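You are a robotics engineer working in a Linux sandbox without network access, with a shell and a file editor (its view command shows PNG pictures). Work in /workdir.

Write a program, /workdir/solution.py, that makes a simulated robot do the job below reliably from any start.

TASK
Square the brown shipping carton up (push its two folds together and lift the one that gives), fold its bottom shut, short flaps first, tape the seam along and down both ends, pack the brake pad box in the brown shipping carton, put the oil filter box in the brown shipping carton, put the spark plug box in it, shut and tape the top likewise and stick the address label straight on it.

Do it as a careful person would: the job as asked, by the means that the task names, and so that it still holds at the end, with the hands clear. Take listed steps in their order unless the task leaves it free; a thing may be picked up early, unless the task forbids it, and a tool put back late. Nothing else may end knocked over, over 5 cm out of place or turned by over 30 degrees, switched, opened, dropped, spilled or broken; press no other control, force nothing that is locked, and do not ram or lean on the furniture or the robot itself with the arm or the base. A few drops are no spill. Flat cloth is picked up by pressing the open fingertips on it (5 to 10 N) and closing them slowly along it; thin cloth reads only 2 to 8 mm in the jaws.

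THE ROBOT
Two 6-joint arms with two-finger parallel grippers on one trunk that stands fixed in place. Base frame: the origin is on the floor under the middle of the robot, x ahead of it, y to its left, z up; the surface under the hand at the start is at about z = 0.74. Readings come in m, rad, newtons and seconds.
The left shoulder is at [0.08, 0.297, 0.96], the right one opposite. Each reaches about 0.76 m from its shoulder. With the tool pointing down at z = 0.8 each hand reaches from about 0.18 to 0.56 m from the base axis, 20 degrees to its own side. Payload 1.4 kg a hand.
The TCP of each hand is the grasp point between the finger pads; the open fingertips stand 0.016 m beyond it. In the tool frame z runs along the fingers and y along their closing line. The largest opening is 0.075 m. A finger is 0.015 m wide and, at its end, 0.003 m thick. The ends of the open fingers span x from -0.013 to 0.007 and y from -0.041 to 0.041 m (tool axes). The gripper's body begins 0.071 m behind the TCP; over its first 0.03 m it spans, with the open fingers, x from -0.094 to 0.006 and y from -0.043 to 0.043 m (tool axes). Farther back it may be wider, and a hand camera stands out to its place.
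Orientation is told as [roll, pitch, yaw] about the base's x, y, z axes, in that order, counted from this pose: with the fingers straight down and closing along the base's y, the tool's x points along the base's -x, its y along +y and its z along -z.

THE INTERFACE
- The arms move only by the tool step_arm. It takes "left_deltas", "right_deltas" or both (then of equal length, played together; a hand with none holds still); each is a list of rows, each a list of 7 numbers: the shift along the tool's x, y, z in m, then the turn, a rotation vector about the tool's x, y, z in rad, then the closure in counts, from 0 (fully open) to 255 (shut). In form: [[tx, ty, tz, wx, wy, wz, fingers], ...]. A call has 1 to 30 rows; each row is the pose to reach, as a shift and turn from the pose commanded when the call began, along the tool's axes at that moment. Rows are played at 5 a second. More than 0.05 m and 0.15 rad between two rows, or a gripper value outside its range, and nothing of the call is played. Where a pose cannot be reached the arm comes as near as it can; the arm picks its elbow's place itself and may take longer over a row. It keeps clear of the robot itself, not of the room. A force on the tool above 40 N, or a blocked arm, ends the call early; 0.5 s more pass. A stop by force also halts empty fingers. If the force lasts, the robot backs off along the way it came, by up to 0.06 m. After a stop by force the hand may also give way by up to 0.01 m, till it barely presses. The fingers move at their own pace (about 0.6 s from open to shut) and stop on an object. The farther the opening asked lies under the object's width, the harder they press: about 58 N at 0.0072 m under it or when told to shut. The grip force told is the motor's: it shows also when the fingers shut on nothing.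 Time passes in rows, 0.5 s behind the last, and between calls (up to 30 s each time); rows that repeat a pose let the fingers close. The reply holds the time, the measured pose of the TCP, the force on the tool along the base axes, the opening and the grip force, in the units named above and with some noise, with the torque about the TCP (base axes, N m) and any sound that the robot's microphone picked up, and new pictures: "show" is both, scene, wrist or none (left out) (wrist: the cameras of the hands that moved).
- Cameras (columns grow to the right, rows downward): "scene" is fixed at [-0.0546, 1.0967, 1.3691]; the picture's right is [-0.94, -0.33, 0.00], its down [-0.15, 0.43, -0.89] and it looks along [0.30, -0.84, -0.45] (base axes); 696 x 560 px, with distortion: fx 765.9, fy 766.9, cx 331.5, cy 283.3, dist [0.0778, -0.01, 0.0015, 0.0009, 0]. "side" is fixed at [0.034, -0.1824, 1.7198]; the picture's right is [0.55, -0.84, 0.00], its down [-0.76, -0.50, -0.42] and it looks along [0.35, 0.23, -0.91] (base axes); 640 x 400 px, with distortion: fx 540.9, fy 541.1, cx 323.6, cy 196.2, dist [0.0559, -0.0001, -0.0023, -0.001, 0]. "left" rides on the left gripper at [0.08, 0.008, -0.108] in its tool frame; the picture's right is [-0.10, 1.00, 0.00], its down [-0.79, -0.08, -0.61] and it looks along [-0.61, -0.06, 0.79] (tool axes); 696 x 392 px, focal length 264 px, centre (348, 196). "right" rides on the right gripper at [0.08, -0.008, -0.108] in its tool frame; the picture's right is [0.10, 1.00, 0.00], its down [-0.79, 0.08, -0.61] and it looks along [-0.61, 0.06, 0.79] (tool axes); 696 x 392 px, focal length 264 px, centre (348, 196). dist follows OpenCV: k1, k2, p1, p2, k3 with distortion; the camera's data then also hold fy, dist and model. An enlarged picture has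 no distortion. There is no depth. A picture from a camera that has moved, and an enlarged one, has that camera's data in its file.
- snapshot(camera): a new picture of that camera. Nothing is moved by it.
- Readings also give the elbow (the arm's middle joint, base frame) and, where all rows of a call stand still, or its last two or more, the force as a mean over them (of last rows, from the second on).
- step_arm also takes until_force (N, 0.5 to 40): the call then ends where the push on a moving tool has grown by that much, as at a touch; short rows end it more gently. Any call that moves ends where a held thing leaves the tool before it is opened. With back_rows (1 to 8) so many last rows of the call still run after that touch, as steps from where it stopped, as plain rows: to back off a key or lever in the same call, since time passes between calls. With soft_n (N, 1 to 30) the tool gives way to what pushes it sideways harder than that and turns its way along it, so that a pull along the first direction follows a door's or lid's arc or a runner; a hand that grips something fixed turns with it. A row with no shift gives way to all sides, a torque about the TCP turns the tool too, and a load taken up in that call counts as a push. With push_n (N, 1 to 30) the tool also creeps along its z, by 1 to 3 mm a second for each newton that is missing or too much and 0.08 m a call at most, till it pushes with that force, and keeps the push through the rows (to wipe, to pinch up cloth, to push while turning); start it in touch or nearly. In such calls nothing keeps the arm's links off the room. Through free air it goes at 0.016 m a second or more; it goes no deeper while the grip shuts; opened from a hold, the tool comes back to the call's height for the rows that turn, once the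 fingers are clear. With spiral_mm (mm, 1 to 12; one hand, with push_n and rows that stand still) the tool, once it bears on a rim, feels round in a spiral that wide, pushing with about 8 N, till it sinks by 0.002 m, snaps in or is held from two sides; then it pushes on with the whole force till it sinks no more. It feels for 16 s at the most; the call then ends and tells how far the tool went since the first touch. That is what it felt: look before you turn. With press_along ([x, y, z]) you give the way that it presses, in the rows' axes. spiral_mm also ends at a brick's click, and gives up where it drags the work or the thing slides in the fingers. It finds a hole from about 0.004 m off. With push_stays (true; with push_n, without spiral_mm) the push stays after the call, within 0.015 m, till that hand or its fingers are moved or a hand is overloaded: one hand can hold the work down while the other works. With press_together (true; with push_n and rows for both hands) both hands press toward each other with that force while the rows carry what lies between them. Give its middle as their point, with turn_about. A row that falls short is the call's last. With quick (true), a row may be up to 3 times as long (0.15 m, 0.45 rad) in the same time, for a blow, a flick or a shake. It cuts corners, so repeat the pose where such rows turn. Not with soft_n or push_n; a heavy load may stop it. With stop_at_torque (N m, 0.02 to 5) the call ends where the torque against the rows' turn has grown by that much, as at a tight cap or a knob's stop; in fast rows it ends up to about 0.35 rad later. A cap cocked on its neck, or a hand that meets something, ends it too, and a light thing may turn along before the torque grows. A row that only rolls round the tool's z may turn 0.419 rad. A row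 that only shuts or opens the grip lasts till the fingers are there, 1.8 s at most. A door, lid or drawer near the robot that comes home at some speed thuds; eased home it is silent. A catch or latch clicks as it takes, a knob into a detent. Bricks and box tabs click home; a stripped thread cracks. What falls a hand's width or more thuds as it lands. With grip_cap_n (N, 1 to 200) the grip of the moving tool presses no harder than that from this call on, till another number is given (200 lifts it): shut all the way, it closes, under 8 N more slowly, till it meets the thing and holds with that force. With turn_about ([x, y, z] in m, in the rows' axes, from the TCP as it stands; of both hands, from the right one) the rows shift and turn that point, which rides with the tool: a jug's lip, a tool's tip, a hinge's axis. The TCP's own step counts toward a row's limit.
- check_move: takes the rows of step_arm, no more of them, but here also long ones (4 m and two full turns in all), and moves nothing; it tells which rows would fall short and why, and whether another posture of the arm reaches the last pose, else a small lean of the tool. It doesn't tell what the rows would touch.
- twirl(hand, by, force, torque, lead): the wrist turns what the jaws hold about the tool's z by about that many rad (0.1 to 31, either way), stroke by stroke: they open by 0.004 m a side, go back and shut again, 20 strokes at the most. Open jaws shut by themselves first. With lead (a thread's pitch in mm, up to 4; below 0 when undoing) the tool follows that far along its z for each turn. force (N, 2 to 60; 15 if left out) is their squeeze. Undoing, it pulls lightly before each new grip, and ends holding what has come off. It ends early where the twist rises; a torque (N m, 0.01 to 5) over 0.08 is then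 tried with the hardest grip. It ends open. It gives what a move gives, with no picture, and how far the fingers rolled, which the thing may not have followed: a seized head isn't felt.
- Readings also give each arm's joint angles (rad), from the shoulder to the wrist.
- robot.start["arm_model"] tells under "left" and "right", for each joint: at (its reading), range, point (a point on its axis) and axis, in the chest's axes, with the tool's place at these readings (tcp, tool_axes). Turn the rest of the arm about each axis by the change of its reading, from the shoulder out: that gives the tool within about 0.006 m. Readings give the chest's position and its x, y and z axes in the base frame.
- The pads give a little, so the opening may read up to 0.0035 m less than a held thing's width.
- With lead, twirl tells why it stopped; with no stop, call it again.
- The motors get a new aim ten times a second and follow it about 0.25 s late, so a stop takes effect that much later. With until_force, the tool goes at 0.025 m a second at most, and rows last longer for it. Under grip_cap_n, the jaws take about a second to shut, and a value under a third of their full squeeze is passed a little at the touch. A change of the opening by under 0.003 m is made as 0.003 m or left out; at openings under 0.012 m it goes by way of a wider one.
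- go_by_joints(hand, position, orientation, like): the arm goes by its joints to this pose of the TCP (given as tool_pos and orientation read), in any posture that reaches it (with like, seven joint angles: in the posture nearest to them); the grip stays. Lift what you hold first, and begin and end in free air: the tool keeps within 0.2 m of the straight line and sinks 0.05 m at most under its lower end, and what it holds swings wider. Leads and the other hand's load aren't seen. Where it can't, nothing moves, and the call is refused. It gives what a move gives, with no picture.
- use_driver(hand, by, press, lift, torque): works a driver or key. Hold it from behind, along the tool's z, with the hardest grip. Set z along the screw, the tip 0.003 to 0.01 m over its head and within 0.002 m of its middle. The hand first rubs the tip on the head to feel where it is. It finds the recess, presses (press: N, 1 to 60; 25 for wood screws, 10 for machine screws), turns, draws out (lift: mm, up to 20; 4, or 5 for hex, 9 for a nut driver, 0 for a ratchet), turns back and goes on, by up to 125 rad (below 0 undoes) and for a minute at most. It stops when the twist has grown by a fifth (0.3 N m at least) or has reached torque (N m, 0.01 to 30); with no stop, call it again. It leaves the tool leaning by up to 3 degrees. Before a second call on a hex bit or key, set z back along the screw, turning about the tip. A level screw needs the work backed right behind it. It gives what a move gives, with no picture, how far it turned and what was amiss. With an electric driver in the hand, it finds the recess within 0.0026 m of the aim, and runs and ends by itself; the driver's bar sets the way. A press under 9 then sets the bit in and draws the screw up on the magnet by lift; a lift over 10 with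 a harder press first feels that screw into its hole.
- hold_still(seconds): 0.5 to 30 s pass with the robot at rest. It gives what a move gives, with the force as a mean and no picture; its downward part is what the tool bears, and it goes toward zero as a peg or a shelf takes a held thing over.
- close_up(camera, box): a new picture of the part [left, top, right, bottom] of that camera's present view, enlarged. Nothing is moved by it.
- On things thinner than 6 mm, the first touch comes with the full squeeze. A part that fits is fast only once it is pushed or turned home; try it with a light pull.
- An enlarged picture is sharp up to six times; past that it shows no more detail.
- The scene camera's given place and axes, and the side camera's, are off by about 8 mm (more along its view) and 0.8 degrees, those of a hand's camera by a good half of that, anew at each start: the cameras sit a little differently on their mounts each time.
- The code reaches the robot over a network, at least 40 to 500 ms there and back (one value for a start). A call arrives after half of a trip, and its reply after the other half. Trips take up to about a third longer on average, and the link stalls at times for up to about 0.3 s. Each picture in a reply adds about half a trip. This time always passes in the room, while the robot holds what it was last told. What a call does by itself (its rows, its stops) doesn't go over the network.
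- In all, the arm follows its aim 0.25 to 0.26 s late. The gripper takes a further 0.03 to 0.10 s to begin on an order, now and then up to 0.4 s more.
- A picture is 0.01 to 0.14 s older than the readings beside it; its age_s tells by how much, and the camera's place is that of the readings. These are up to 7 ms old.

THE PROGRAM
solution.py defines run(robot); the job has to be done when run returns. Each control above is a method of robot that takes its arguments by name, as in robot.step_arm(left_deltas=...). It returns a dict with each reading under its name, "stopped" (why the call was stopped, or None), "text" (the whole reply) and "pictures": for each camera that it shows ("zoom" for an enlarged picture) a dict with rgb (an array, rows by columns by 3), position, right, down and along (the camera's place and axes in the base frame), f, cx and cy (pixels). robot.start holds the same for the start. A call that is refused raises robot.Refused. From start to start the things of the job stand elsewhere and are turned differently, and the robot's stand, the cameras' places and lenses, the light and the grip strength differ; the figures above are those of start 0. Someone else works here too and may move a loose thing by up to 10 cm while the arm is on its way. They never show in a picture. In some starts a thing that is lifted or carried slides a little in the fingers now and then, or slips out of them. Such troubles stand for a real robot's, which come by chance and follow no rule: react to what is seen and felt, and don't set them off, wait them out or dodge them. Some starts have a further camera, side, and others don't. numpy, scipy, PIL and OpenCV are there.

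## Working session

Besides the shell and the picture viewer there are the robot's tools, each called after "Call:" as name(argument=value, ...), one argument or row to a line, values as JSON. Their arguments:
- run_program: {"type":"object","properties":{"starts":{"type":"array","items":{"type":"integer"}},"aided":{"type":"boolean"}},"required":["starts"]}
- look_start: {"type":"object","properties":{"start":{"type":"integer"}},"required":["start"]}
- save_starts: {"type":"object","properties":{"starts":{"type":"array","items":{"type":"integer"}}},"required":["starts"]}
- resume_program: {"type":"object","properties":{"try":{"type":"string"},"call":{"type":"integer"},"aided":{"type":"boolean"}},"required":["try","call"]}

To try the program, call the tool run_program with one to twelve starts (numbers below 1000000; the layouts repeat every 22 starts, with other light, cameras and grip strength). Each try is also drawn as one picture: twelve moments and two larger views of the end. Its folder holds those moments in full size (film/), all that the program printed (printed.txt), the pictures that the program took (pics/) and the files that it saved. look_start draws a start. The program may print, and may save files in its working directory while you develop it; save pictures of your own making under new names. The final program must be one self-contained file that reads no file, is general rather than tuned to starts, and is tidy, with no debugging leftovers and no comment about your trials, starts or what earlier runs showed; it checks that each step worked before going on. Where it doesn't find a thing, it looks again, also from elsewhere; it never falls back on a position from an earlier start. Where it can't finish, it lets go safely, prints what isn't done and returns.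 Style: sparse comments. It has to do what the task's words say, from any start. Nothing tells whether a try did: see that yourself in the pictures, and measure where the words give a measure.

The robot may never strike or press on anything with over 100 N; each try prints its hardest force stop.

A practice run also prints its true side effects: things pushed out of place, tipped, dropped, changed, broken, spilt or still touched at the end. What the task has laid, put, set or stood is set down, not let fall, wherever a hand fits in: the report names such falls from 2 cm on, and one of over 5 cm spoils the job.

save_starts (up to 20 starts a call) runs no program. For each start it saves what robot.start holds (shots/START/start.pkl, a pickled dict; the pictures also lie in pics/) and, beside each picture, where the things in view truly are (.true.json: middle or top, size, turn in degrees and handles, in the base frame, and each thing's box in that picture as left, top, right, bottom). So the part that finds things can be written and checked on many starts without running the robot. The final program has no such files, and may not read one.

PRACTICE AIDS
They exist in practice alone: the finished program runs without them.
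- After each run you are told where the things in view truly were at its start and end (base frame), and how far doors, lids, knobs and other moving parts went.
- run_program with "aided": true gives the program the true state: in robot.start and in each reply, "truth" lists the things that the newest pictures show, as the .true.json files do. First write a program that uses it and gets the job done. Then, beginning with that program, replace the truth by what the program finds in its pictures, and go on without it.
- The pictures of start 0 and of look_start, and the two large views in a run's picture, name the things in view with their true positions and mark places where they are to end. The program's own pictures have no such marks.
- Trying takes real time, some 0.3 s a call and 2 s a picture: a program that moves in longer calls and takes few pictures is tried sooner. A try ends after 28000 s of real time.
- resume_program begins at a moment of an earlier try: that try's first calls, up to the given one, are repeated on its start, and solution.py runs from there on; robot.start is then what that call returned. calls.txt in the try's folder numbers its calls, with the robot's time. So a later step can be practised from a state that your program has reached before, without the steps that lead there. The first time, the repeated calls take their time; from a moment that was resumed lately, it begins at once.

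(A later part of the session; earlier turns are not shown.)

```bash
cd /workdir && ls && wc -l src/*.py dev/*.py && cat src/a_geom.py src/b_arm.py
```

```text
dev
pics
runs
shots
solution.py
src
start0
tmp
   105 src/a_geom.py
   181 src/b_arm.py
   224 src/c_motion.py
    64 src/d_things.py
   240 src/e_vision.py
    40 src/f_models.py
   305 src/g_job.py
    96 dev/core0.py
   179 dev/core1.py
    31 dev/dv.py
    25 dev/e1.py
    34 dev/e10.py
    45 dev/e2.py
    28 dev/e3.py
    16 dev/e4.py
    16 dev/e5.py
    29 dev/e6.py
    45 dev/e7.py
    30 dev/e8.py
    24 dev/e9.py
    18 dev/f1.py
    11 dev/f2.py
    24 dev/f3.py
     8 dev/f4.py
    23 dev/f5.py
    39 dev/f6.py
    26 dev/f7.py
    19 dev/f8.py
    19 dev/fake.py
    29 dev/g1.py
    11 dev/g2.py
    18 dev/g3.py
    14 dev/g4.py
    19 dev/g5.py
    20 dev/g6.py
    11 dev/g7.py
   111 dev/hooks.py
    24 dev/k0.py
    19 dev/k1.py
    16 dev/k2.py
   154 dev/kin.py
    13 dev/lg.py
    13 dev/lib.py
    17 dev/mont.py
    37 dev/shape.py
    15 dev/t1.py
    16 dev/t2.py
     7 dev/t3.py
     6 dev/t4.py
    10 dev/tp.py
    16 dev/v1.py
    23 dev/v2.py
     5 dev/v3.py
    36 dev/v4.py
    19 dev/v5.py
    22 dev/v6.py
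    19 dev/v7.py
    22 dev/vl.py
    10 dev/x1.py
    16 dev/x10.py
    15 dev/x11.py
    31 dev/x2.py
    16 dev/x3.py
    14 dev/x4.py
    23 dev/x5.py
    23 dev/x6.py
    31 dev/x7.py
    37 dev/x8.py
    50 dev/x9.py
  2952 total
import itertools
import math

import cv2
import numpy as np
from scipy import ndimage
from scipy.linalg import block_diag
from scipy.sparse.csgraph import dijkstra
from scipy.spatial.transform import Rotation

UP = np.array([0.0, 0.0, 1.0])
DOWN_POSE = np.diag([-1.0, 1.0, -1.0])
SIDES = ("left", "right")
rad = math.radians
deg = math.degrees


def vec(*a):
    return np.array(a, float)


def unit(v):
    v = np.asarray(v, float)
    return v / (np.linalg.norm(v) + 1e-12)


def rot(v):
    return Rotation.from_rotvec(np.asarray(v, float)).as_matrix()


def rotvec(R):
    return Rotation.from_matrix(R).as_rotvec()


def rx(a):
    c, s = math.cos(a), math.sin(a)
    return np.array([[1, 0, 0], [0, c, -s], [0, s, c]])


def ry(a):
    c, s = math.cos(a), math.sin(a)
    return np.array([[c, 0, s], [0, 1, 0], [-s, 0, c]])


def rz(a):
    c, s = math.cos(a), math.sin(a)
    return np.array([[c, -s, 0], [s, c, 0], [0, 0, 1]])


def wrap(a, period=2 * math.pi):
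    return (a + period / 2) % period - period / 2


def pose(p=(0, 0, 0), R=None):
    T = np.eye(4)
    T[:3, 3] = p
    if R is not None:
        T[:3, :3] = R
    return T


def inv(T):
    return pose(-T[:3, :3].T @ T[:3, 3], T[:3, :3].T)


def apply(T, p):
    return np.asarray(p, float) @ T[:3, :3].T + T[:3, 3]


def shifted(T, d):
    return pose(T[:3, 3] + d, T[:3, :3])


def turned(T, point, turn):
    R = rot(turn)
    return pose(point + R @ (T[:3, 3] - point), R @ T[:3, :3])


def blend(A, B, t):
    return pose(A[:3, 3] + t * (B[:3, 3] - A[:3, 3]), rot(t * rotvec(B[:3, :3] @ A[:3, :3].T)) @ A[:3, :3])


def gap(A, B):
    return np.linalg.norm(A[:3, 3] - B[:3, 3]), np.linalg.norm(rotvec(B[:3, :3] @ A[:3, :3].T))


def axes(z, x=None, y=None):
    z = unit(z)
    if y is None:
        y = np.cross(z, x)
    y = unit(y - z * np.dot(y, z))
    return np.column_stack([np.cross(y, z), y, z])


def down(yaw=0.0, pitch=0.0):
    """Fingers down, turned by yaw; a positive pitch lifts them away from the camera's side."""
    return rz(yaw) @ ry(-pitch) @ DOWN_POSE


def heading(angle):
    return vec(math.cos(angle), math.sin(angle), 0)


def azimuth(v):
    return math.atan2(v[1], v[0])


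# ---------------------------------------------------------------- kinematics

BASE = {"left": vec(0.06, 0.3, 0.96), "right": vec(0.06, -0.3, 0.96)}
SIGN = {"left": 1.0, "right": -1.0}
OTHER = {"left": "right", "right": "left"}
UPPER, FORE, FORE_BEND = 0.264, math.hypot(0.245, 0.06), math.atan2(0.06, 0.245)
WRIST, HAND, OFFSET = 0.074, 0.1663, 0.044
LOW = vec(-2.583, -1.536, 0.035, -1.536, 0.035, -2.059)
HIGH = vec(3.019, 2.059, 3.054, 1.536, 3.107, 2.059)
SLOWNESS = vec(2.0, 1.8, 1.8, 1.4, 1.4, 1.3)
TIP = vec(-0.002, 0, 0.016)


def links(side, q):
    """Shoulder, elbow, wrist and hand joints, the hand joint's axis and the tool's pose, for rows of joint angles."""
    q = np.atleast_2d(q)
    s = SIGN[side]
    yaw, fore = -s * q[:, 0], q[:, 1] + q[:, 2] - FORE_BEND
    pitch = q[:, 1] + q[:, 2] + q[:, 3] - math.pi

    def leaning(a):
        return np.stack([np.sin(a) * np.cos(yaw), np.sin(a) * np.sin(yaw), np.cos(a)], -1)

    shoulder = BASE[side] + 0.02 * leaning(0 * yaw + math.pi / 2)
    elbow = shoulder + UPPER * leaning(q[:, 1])
    wrist = elbow + FORE * leaning(fore)
    cross = wrist - WRIST * leaning(pitch)
    R = Rotation.from_euler("ZYX", np.stack([yaw, pitch, s * (q[:, 4] - math.pi / 2)], -1))
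    R = (R * Rotation.from_euler("z", s * q[:, 5:6])).as_matrix()
    T = np.tile(np.eye(4), (len(q), 1, 1))
    T[:, :3, :3] = R @ DOWN_POSE
    T[:, :3, 3] = cross + R @ vec(-OFFSET, 0, -HAND)
    return shoulder, elbow, wrist, cross, leaning(pitch + math.pi / 2), T


def tool(side, q):
    return links(side, q)[-1][0]


def solve(side, T):
    """Joint angles for a tool pose, and how far (rad) they stay inside the arm's limits."""
    s = SIGN[side]
    R = T[:3, :3]
    c = T[:3, 3] - OFFSET * R[:, 0] - HAND * R[:, 2] - BASE[side]
    yaw = math.atan2(c[1], c[0])
    M = rz(-yaw) @ R @ DOWN_POSE
    pitch = math.atan2(M[0, 2], M[2, 2])
    roll = -math.asin(max(-1.0, min(1.0, M[1, 2])))
    spin = math.atan2(M[1, 0], M[1, 1])
    r = math.hypot(c[0], c[1]) - 0.02 + WRIST * math.sin(pitch)
    h = c[2] + WRIST * math.cos(pitch)
    d = math.hypot(r, h)
    cosine = (d * d - UPPER ** 2 - FORE ** 2) / (2 * UPPER * FORE)
    bend = math.acos(max(-1.0, min(1.0, cosine)))
    lean = math.atan2(r, h) - math.atan2(FORE * math.sin(bend), UPPER + FORE * math.cos(bend))
    elbow = bend + FORE_BEND
    q = vec(-s * yaw, lean, elbow, wrap(pitch - lean - elbow + math.pi), math.pi / 2 + s * roll, s * spin)
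    return q, min((q - LOW).min(), (HIGH - q).min(), (UPPER + FORE - d) * 12)


def jacobian(side, q):
    """How the TCP shifts and turns with each joint."""
    T = links(side, q + 1e-5 * np.eye(7, 6, -1))[-1]
    D = T[1:, :3, :3] @ T[0, :3, :3].T
    return np.vstack([(T[1:, :3, 3] - T[0, :3, 3]).T, D[:, 2, 1], D[:, 0, 2], D[:, 1, 0]]) / 1e-5


def tip_at(point, R, at=TIP):
    return pose(point - R @ at, R)


# ---------------------------------------------------------------- shapes and free paths

TABLE = 0.74
FINGER = np.array([(-0.006, 0.003, 0.013, 0.003), (0.003, 0.003, 0.013, 0.003),
                   (-0.008, 0.004, 0.003, 0.004), (0.002, 0.004, 0.003, 0.004),
                   (-0.009, 0.006, -0.01, 0.006), (0, 0.006, -0.01, 0.006),
                   (-0.012, 0.009, -0.024, 0.009), (-0.003, 0.009, -0.024, 0.009),
                   (-0.018, 0.013, -0.04, 0.013), (-0.007, 0.013, -0.04, 0.013),
                   (-0.035, 0.016, -0.056, 0.016), (-0.01, 0.016, -0.056, 0.016)]
                  + [(x, y, -0.068, 0.011) for x in (-0.083, -0.06, -0.035, -0.005) for y in (0.011, 0.028)])
PALM = np.array([(x, y, -0.084, 0.014) for x in np.linspace(-0.08, -0.008, 4) for y in np.linspace(-0.032, 0.032, 4)]
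                + [(-OFFSET, 0, z, 0.032) for z in (-0.115, -0.145, -0.175)]
                + [(-0.083, 0, -0.11, 0.015), (0.087, 0, -0.117, 0.025)]
                + [(x, 0, -0.126, 0.009) for x in (0.005, 0.025, 0.045, 0.065)])
FIXED = {"table": (pose((0.8, 0, TABLE - 0.5)), vec(0.7, 1.2, 0.5)),
         "platform": (pose((-0.05, 0, 0.845)), vec(0.215, 0.44, 0.035)),
         "post": (pose((-0.02, 0, 1.3)), vec(0.05, 0.05, 0.45)),
         "left base": (pose((0.06, 0.3, 0.93)), vec(0.055, 0.05, 0.07)),
         "right base": (pose((0.06, -0.3, 0.93)), vec(0.055, 0.05, 0.07))}


def hand_balls(width):
    finger = FINGER + (0, width / 2, 0, 0)
    return np.vstack([finger, finger * (1, -1, 1, 1), PALM])


def arm_balls(side, q, carried, whole=False):
    """Centres and radii of balls that cover the arm and the balls that ride with the tool."""
    shoulder, elbow, wrist, cross, axis, T = links(side, q)
    P = [cross + 0.06 * axis, (cross + wrist) / 2 + 0.035 * axis, wrist]
    P += [elbow + t * (wrist - elbow) for t in (0, 0.2, 0.4, 0.6, 0.8)]
    radii = [0.038, 0.035, 0.038, 0.048, 0.043, 0.038, 0.035, 0.035]
    if whole:
        P += [shoulder + t * (elbow - shoulder) for t in (0.2, 0.4, 0.6, 0.8)]
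        radii += [0.04] * 4
    hand = carried[:, :3] @ T[:, :3, :3].transpose(0, 2, 1) + T[:, None, :3, 3]
    return np.concatenate([hand, np.stack(P, 1)], 1), np.r_[carried[:, 3], radii]


def box_distance(points, box):
    T, half = box
    out = np.abs(T[:3, :3].T @ (points - T[:3, 3]).reshape(-1, 3).T) - half[:, None]
    return (np.sqrt((np.maximum(out, 0) ** 2).sum(0)) + np.minimum(out.max(0), 0)).reshape(points.shape[:-1])


def ball_distance(points, radii, others, other_radii):
    square = (points ** 2).sum(-1)[..., None] + (others ** 2).sum(-1)[..., None, :] - 2 * points @ others.swapaxes(-1, -2)
    return (np.sqrt(np.abs(square)) - radii[:, None] - other_radii).min((-1, -2))


def duration(q0, q1):
    return float(np.linalg.norm((q1 - q0) * SLOWNESS))


def between(q0, q1):
    return q0 + np.linspace(0, 1, 2 + int(duration(q0, q1) / 0.09))[:, None] * (q1 - q0)


def free_path(side, q0, q1, room):
    """Joint waypoints round the obstacles; room gives the distance to each of them for rows of joint angles."""
    ends = room(np.array([q0, q1]))
    rng = np.random.default_rng(0)

    def clearance(a, b):
        Q = between(a, b)
        distances = room(Q)
        excused = np.minimum(*(end - 0.004 + 0.025 * np.abs(Q - q).sum(1)[:, None] ** 2 for end, q in zip(ends, (q0, q1))))
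        return np.where(distances > excused, 1, distances).min()

    def roomy(poses, margin):
        Q = np.array([q for q, slack in (solve(side, T) for T in poses) if slack > 0.06]).reshape(-1, 6)
        return list(Q[room(Q).min(1) > margin]) if len(Q) else []

    ways = [unit(way) for way in itertools.product((0, -1, 1), (0, -1, 1), (1, 0)) if any(way)]
    for margin in (0.035, 0.027, 0.018, 0.01):
        if clearance(q0, q1) > margin:
            return [q0, q1]
        nodes, edges = [q0, q1], {(0, 1): False}
        for k, T in enumerate((tool(side, q0), tool(side, q1))):
            near = roomy([shifted(T, reach * way) for reach in (0.05, 0.1, 0.16) for way in ways], margin + 0.005)
            for q in itertools.islice((q for q in near[::-1] if clearance(nodes[k], q) > margin), 8):
                edges[k, len(nodes)] = True
                nodes.append(q)
        for _ in range(3):
            cost = np.linalg.norm((np.array(nodes)[:, None] - nodes) * SLOWNESS, axis=2) + 0.3
            for k in np.flatnonzero(ends.min(1) < margin):
                cost[k] = cost[:, k] = [cost[k, j] * edges.get((k, j), False) for j in range(len(nodes))]
            for edge, free in edges.items():
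                cost[edge] = cost[edge[::-1]] = cost[edge] * free
            for _ in range(70):
                before = dijkstra(cost, indices=1, return_predecessors=True)[1]
                if before[0] < 0:
                    break
                path = [0]
                while path[-1] != 1:
                    path.append(before[path[-1]])
                for edge in map(tuple, map(sorted, itertools.pairwise(path))):
                    if edge not in edges:
                        edges[edge] = clearance(nodes[edge[0]], nodes[edge[1]]) > margin
                    if not edges[edge]:
                        cost[edge] = cost[edge[::-1]] = 0
                        break
                else:
                    return [nodes[i] for i in path]
            middles = links(side, q0 + rng.uniform(0, 1, (50, 1)) * (q1 - q0))[-1]
            nodes += roomy([pose(T[:3, 3] + rng.normal((0, 0.04 * SIGN[side], 0.1), 0.07), rot(rng.normal(0, 0.15, 3)) @ T[:3, :3])
                            for T in middles], margin + 0.02)[:10]
    return None
```

```bash
cd /workdir && cat src/c_motion.py src/d_things.py
```

```text
# ---------------------------------------------------------------- moving the soft arms

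GAIN = vec(80, 80, 80, 10, 10, 10)
BAND = np.radians([0.2, 1.15, 0.9, 0.7, 0.6, 0.55])
LEVER = vec(0.4, 0.4, 0.35, 0.25, 0.18, 0.1)
OPEN, SHUT = 0.075, 0.0


class Failed(Exception):
    pass


class Arm:
    """One arm's readings and aim; commands lead the aim by the joints' friction and by their give under load."""

    def __init__(self, side):
        self.side = side
        self.lead, self.trim = np.zeros(6), np.zeros(6)
        self.push, self.push_at = np.zeros(3), TIP
        self.weight, self.weight_at = 0.0, TIP
        self.carried = np.zeros((0, 4))
        self.opening = OPEN

    def read(self, reply):
        side = self.side
        R = Rotation.from_euler("xyz", reply[side + "_orientation"]).as_matrix() @ DOWN_POSE
        self.pose = pose(reply[side + "_tool_pos"], R)
        self.q = np.delete(reply[side + "_joint angles"], 2)
        self.force = vec(*reply[side + "_wrist_force"])
        self.width = reply[side + "_grip_width"]

    def rest_at(self, T):
        self.command, self.aim, self.aim_q = T, T, solve(self.side, T)[0]
        self.lead, self.trim, self.push = np.zeros(6), np.zeros(6), np.zeros(3)

    def command_for(self, T, push):
        q = solve(self.side, T)[0]
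        self.lead = np.clip(self.lead + (q - self.aim_q) / 0.004, -1, 1)
        self.aim, self.aim_q = T, q
        R, lift = T[:3, :3], self.weight * UP
        wrench = np.r_[push + lift, np.cross(R @ self.push_at, push) + np.cross(R @ self.weight_at, lift)]
        q = q + self.lead * BAND + self.trim + jacobian(self.side, q).T @ wrench / GAIN
        return tool(self.side, np.clip(q, np.maximum(LOW, (-9, -9, 0.35, -9, -9, -9)) + 0.02, HIGH - 0.02))

    def miss(self, along=None):
        if along is not None:
            return abs((self.tip - apply(self.aim, TIP)) @ along)
        distance, angle = gap(self.aim, self.pose)
        return max(distance, angle / 8)

    def correct(self, tolerance):
        error, offset = self.aim_q - self.q, self.lead * BAND + self.trim
        way = np.sign(error)
        driven = (offset + error) * way > 0.3 * BAND
        wanted = np.where(driven, offset + error + 0.05 * way * BAND, 0.7 * way * BAND)
        offset = np.where(np.abs(error) * LEVER > tolerance, wanted, offset)
        self.lead = np.clip(offset / BAND, -1, 1)
        self.trim = np.clip(offset - self.lead * BAND, -0.06, 0.06)

    def balls(self, width=None):
        return np.vstack([hand_balls(max(self.width, self.opening) if width is None else width), self.carried])

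    @property
    def tip(self):
        return apply(self.pose, TIP)


class Body:
    def __init__(self, robot):
        self.robot = robot
        self.arm = {side: Arm(side) for side in SIDES}
        self.left, self.right = self.arm["left"], self.arm["right"]
        self.boxes, self.stopped = dict(FIXED), None
        for arm in self.arm.values():
            arm.read(robot.start)
            arm.rest_at(arm.pose)

    def call(self, name, **args):
        reply = getattr(self.robot, name)(**args)
        if "left_tool_pos" in reply:
            for arm in self.arm.values():
                arm.read(reply)
        return reply

    def home(self, side):
        """Makes the arm's commanded pose known by sending it, by its joints, to where it is."""
        arm = self.arm[side]
        T = arm.pose
        angles = Rotation.from_matrix(T[:3, :3] @ DOWN_POSE).as_euler("xyz")
        self.call("go_by_joints", hand=side, position=T[:3, 3].tolist(), orientation=angles.tolist(),
                  like=np.insert(arm.q, 2, 0).tolist())
        arm.rest_at(T)

    def room(self, side, ignore=(), width=None, other=None, alone=False):
        """A function that gives the arm's distance to each obstacle for rows of joint angles."""
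        boxes = [box for name, box in self.boxes.items() if not name.startswith(tuple(ignore))]
        mate = self.arm[OTHER[side]]
        others, other_radii = arm_balls(mate.side, mate.aim_q if other is None else other, mate.balls(), whole=True)
        carried = self.arm[side].balls(width)

        def distances(Q):
            points, radii = arm_balls(side, Q, carried)
            out = [(box_distance(points, box) - radii).min(1) for box in boxes]
            return np.stack(out if alone else out + [ball_distance(points, radii, others, other_radii)], 1)
        return distances

    def merit(self, side, poses, ignore=(), width=None, alone=True):
        """How well poses suit the arm: 1 with ample room and reach, below 0 where they are impossible."""
        solved = [solve(side, T) for T in poses]
        slack = min(s for _, s in solved) / 0.35
        if slack < 0:
            return slack - 1
        return min(1.0, slack, self.room(side, ignore, width, alone=alone)(np.array([q for q, _ in solved])).min() / 0.025)

    def best(self, side, options, poses_of, also=lambda option: 1, **room):
        """The earliest of the options whose poses suit the arm about best."""
        merits = [min(self.merit(side, poses_of(option), **room), also(option)) - 0.002 * k for k, option in enumerate(options)]
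        k = int(np.argmax(merits))
        return options[k], merits[k]

    def play(self, rows, hold, pushes=None, **args):
        """Plays aims row by row; returns False if the robot stopped early."""
        commands = {}
        for side, aims in rows.items():
            arm = self.arm[side]
            start, arm.push = arm.push, (pushes or {}).get(side, arm.push)
            commands[side] = [arm.command] + [arm.command_for(T, start + (arm.push - start) * (k + 1) / len(aims))
                                              for k, T in enumerate(aims)]
        fine = {side: [] for side in rows}
        for k in range(len(next(iter(rows.values())))):
            gaps = np.array([gap(c[k], c[k + 1]) for c in commands.values()])
            n = max(1, math.ceil((gaps / (0.049, 0.147)).max()))
            for side, c in commands.items():
                fine[side] += [blend(c[k], c[k + 1], (i + 1) / n) for i in range(n)]
        fine = {side: c + c[-1:] * hold for side, c in fine.items()}
        for first in range(0, len(next(iter(fine.values()))), 30):
            for side, c in fine.items():
                arm = self.arm[side]
                steps = [inv(arm.command) @ T for T in c[first:first + 30]]
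                closure = round(255 * (1 - arm.opening / OPEN))
                args[side + "_deltas"] = [[*D[:3, 3].tolist(), *rotvec(D[:3, :3]).tolist(), closure] for D in steps]
                arm.command = c[first:first + 30][-1]
            self.stopped = self.call("step_arm", **args)["stopped"]
            if self.stopped:
                for side in rows:
                    self.arm[side].rest_at(self.arm[side].pose)
                return False
        return True

    def move(self, left=None, right=None, speed=0.12, spin=0.6, hold=0, grip=None, push=None, rows=1, **args):
        """Straight moves through poses, for one hand or for both in step."""
        paths = {side: p if isinstance(p, list) else [p] for side, p in zip(SIDES, (left, right)) if p is not None}
        for side in [*(grip or {}), *(push or {})]:
            paths.setdefault(side, [self.arm[side].aim])
            self.arm[side].opening = (grip or {}).get(side, self.arm[side].opening)
        aims = {side: [self.arm[side].aim] for side in paths}
        for k in range(max(len(p) for p in paths.values())):
            legs = {side: (aims[side][-1], p[min(k, len(p) - 1)]) for side, p in paths.items()}
            n = max(rows, math.ceil(5 * (np.array([gap(*leg) for leg in legs.values()]) / (speed, spin)).max() - 1e-6))
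            for side, leg in legs.items():
                aims[side] += [blend(*leg, (i + 1) / n) for i in range(n)]
        return self.play({side: a[1:] for side, a in aims.items()}, hold, push, **args)

    def touch(self, side, way, force=7):
        """Moves by at most the way until the hand meets something; tells whether it did."""
        return not self.move(**{side: shifted(self.arm[side].aim, way)}, speed=0.025, hold=1, until_force=force)

    def grip(self, side, opening, force=200):
        self.move(grip={side: opening}, hold=4, grip_cap_n=force)
        return self.arm[side].width

    def settle(self, *sides, tolerance=0.003, along=None, tries=3):
        """Works off what the joints' friction has left between the aim and the hand."""
        for _ in range(tries):
            off = [self.arm[side] for side in sides if self.arm[side].miss(along) > tolerance]
            if not off:
                return
            for arm in off:
                arm.correct(tolerance / 3)
            self.move(**{arm.side: arm.aim for arm in off}, hold=1)

    def go(self, left=None, right=None, grip=None, ignore=(), pace=1.0, settle=True):
        """Takes one hand or both through free air to their poses."""
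        goals = {side: solve(side, T)[0] for side, T in zip(SIDES, (left, right)) if T is not None}
        for side, opening in (grip or {}).items():
            self.arm[side].opening = opening
        for _ in range(3):
            if all(self.follow(part, pace) for part in self.plan(goals, ignore)):
                if settle:
                    self.settle(*goals)
                return
        raise Failed("an arm is blocked")

    def plan(self, goals, ignore):
        for order in itertools.permutations(goals):
            paths, other = {}, None
            for side in order:
                paths[side] = free_path(side, self.arm[side].aim_q, goals[side], self.room(side, ignore, other=other))
                other = goals[side]
            if all(paths.values()):
                if len(paths) == 2:
                    balls = [arm_balls(s, self.sample(paths[s], 30), self.arm[s].balls(), whole=True) for s in SIDES]
                    apart = ball_distance(*balls[0], *balls[1])
                    if apart.min() > min(0.04, apart[0], apart[-1]) - 0.003:
                        return [paths]
                return [{side: paths[side]} for side in order]
        raise Failed("no free path for the arms")

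    @staticmethod
    def sample(path, count):
        time = np.cumsum([0] + [duration(a, b) + 1e-6 for a, b in zip(path, path[1:])])
        at = np.linspace(0, time[-1], count + 1)
        return np.stack([np.interp(at, time, column) for column in np.array(path).T], 1)

    def follow(self, paths, pace):
        steps = [sum(np.array(gap(A, B)) for A, B in itertools.pairwise(links(side, self.sample(path, 10))[-1]))
                 for side, path in paths.items()]
        count = math.ceil((np.array(steps) / (0.044, 0.13)).max() / pace + 0.01)
        for side in paths:
            self.arm[side].trim = np.zeros(6)
        return self.play({side: list(links(side, self.sample(path, count))[-1][1:]) for side, path in paths.items()},
                         1, {side: np.zeros(3) for side in paths})


# ---------------------------------------------------------------- the things

BOARD = 0.0037
LENGTH, WIDTH, FLAP = 0.21, 0.15, 0.0765
HINGE = {"front": 0.0506, "back": 0.0506, "left": 0.0467, "right": 0.0467}
END = {"top": 1.0, "bottom": -1.0}
GOODS = {"brake pad box": vec(0.1, 0.052, 0.028), "oil filter box": vec(0.05, 0.05, 0.042),
         "spark plug box": vec(0.088, 0.025, 0.025)}
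FEEDER = vec(0.118, 0.12, 0.075)
LABEL = vec(0.114, 0.076, 0.0)

# The gun's frame: origin under the handle's middle, x toward the roller, z up while it lies on its plate.
ROLLER, ROLLER_RADIUS = vec(0.229, -0.037, 0.029), 0.012
ROLL, ROLL_RADIUS = vec(0.125, 0.024, 0.029), 0.054
GUN_WEIGHT = 4.0
GUN_BALLS = np.array([(x, 0, 0.029, 0.018) for x in np.linspace(-0.05, 0.05, 5)]
                     + [(*(ROLL + 0.038 * heading(a))[:2], z, 0.017) for a in np.arange(8) * math.pi / 4 for z in (0.016, 0.042)]
                     + [(x, y, z, 0.013) for x, y in ((0.229, -0.037), (0.208, -0.02), (0.185, -0.02)) for z in (0.013, 0.029, 0.045)]
                     + [(0.058, y, 0.006, 0.012) for y in (0.0, 0.02, 0.04)])


class Carton:
    """Frame: origin in the middle of the walls, x toward the top, y toward the left wall, z toward the back wall."""

    def __init__(self, T, angle, flaps=None):
        self.T, self.angle = T, angle
        self.flaps = dict(flaps or {(wall, end): 0.0 for wall in HINGE for end in END})

    def corners(self):
        across, rise = vec(0, LENGTH / 2, 0), WIDTH / 2 * vec(0, -math.cos(self.angle), math.sin(self.angle))
        return [across - rise, -across - rise, rise - across, rise + across]

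    def panels(self):
        """Boxes of the walls and flaps; their x runs toward the top or the flap's edge, their z points outward."""
        out, corners = {}, self.corners()
        for k, wall in enumerate(("front", "right", "back", "left")):
            a, b = corners[k], corners[(k + 1) % 4]
            normal = np.cross(vec(1, 0, 0), unit(b - a))
            middle, half = (a + b + BOARD * normal) / 2, np.linalg.norm(b - a) / 2
            out[wall] = (self.T @ pose(middle, axes(normal, x=vec(1, 0, 0))), vec(HINGE[wall], half, BOARD / 2))
            for end, sign in END.items():
                fold, straight = self.flaps[wall, end], vec(sign, 0, 0)
                along = straight * math.cos(fold) - normal * math.sin(fold)
                R = axes(normal * math.cos(fold) + straight * math.sin(fold), x=along)
                T = pose(middle + HINGE[wall] * straight + FLAP / 2 * along, R)
                out[f"{wall} {end}"] = (self.T @ T, vec(FLAP / 2, half - 0.003, BOARD / 2))
        return out


def gun_boxes(G):
    return {"gun handle": (G @ pose((0, 0, 0.025)), vec(0.065, 0.012, 0.023)),
            "gun roll": (G @ pose(ROLL), vec(0.052, 0.052, 0.03)),
            "gun roller": (G @ pose((0.21, -0.02, 0.029)), vec(0.032, 0.03, 0.03))}


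def feeder_boxes(F):
    return {"feeder": (F @ pose((0, 0, FEEDER[2] / 2)), FEEDER / 2),
            "feeder label": (F @ pose((-0.03, 0, FEEDER[2])), vec(0.057, 0.04, 0.002))}


def leaflet_boxes(F):
    return {"leaflet": (F @ pose(R=ry(rad(27))) @ pose((0.03, 0, 0.15)), vec(0.03, 0.21, 0.15))}
```

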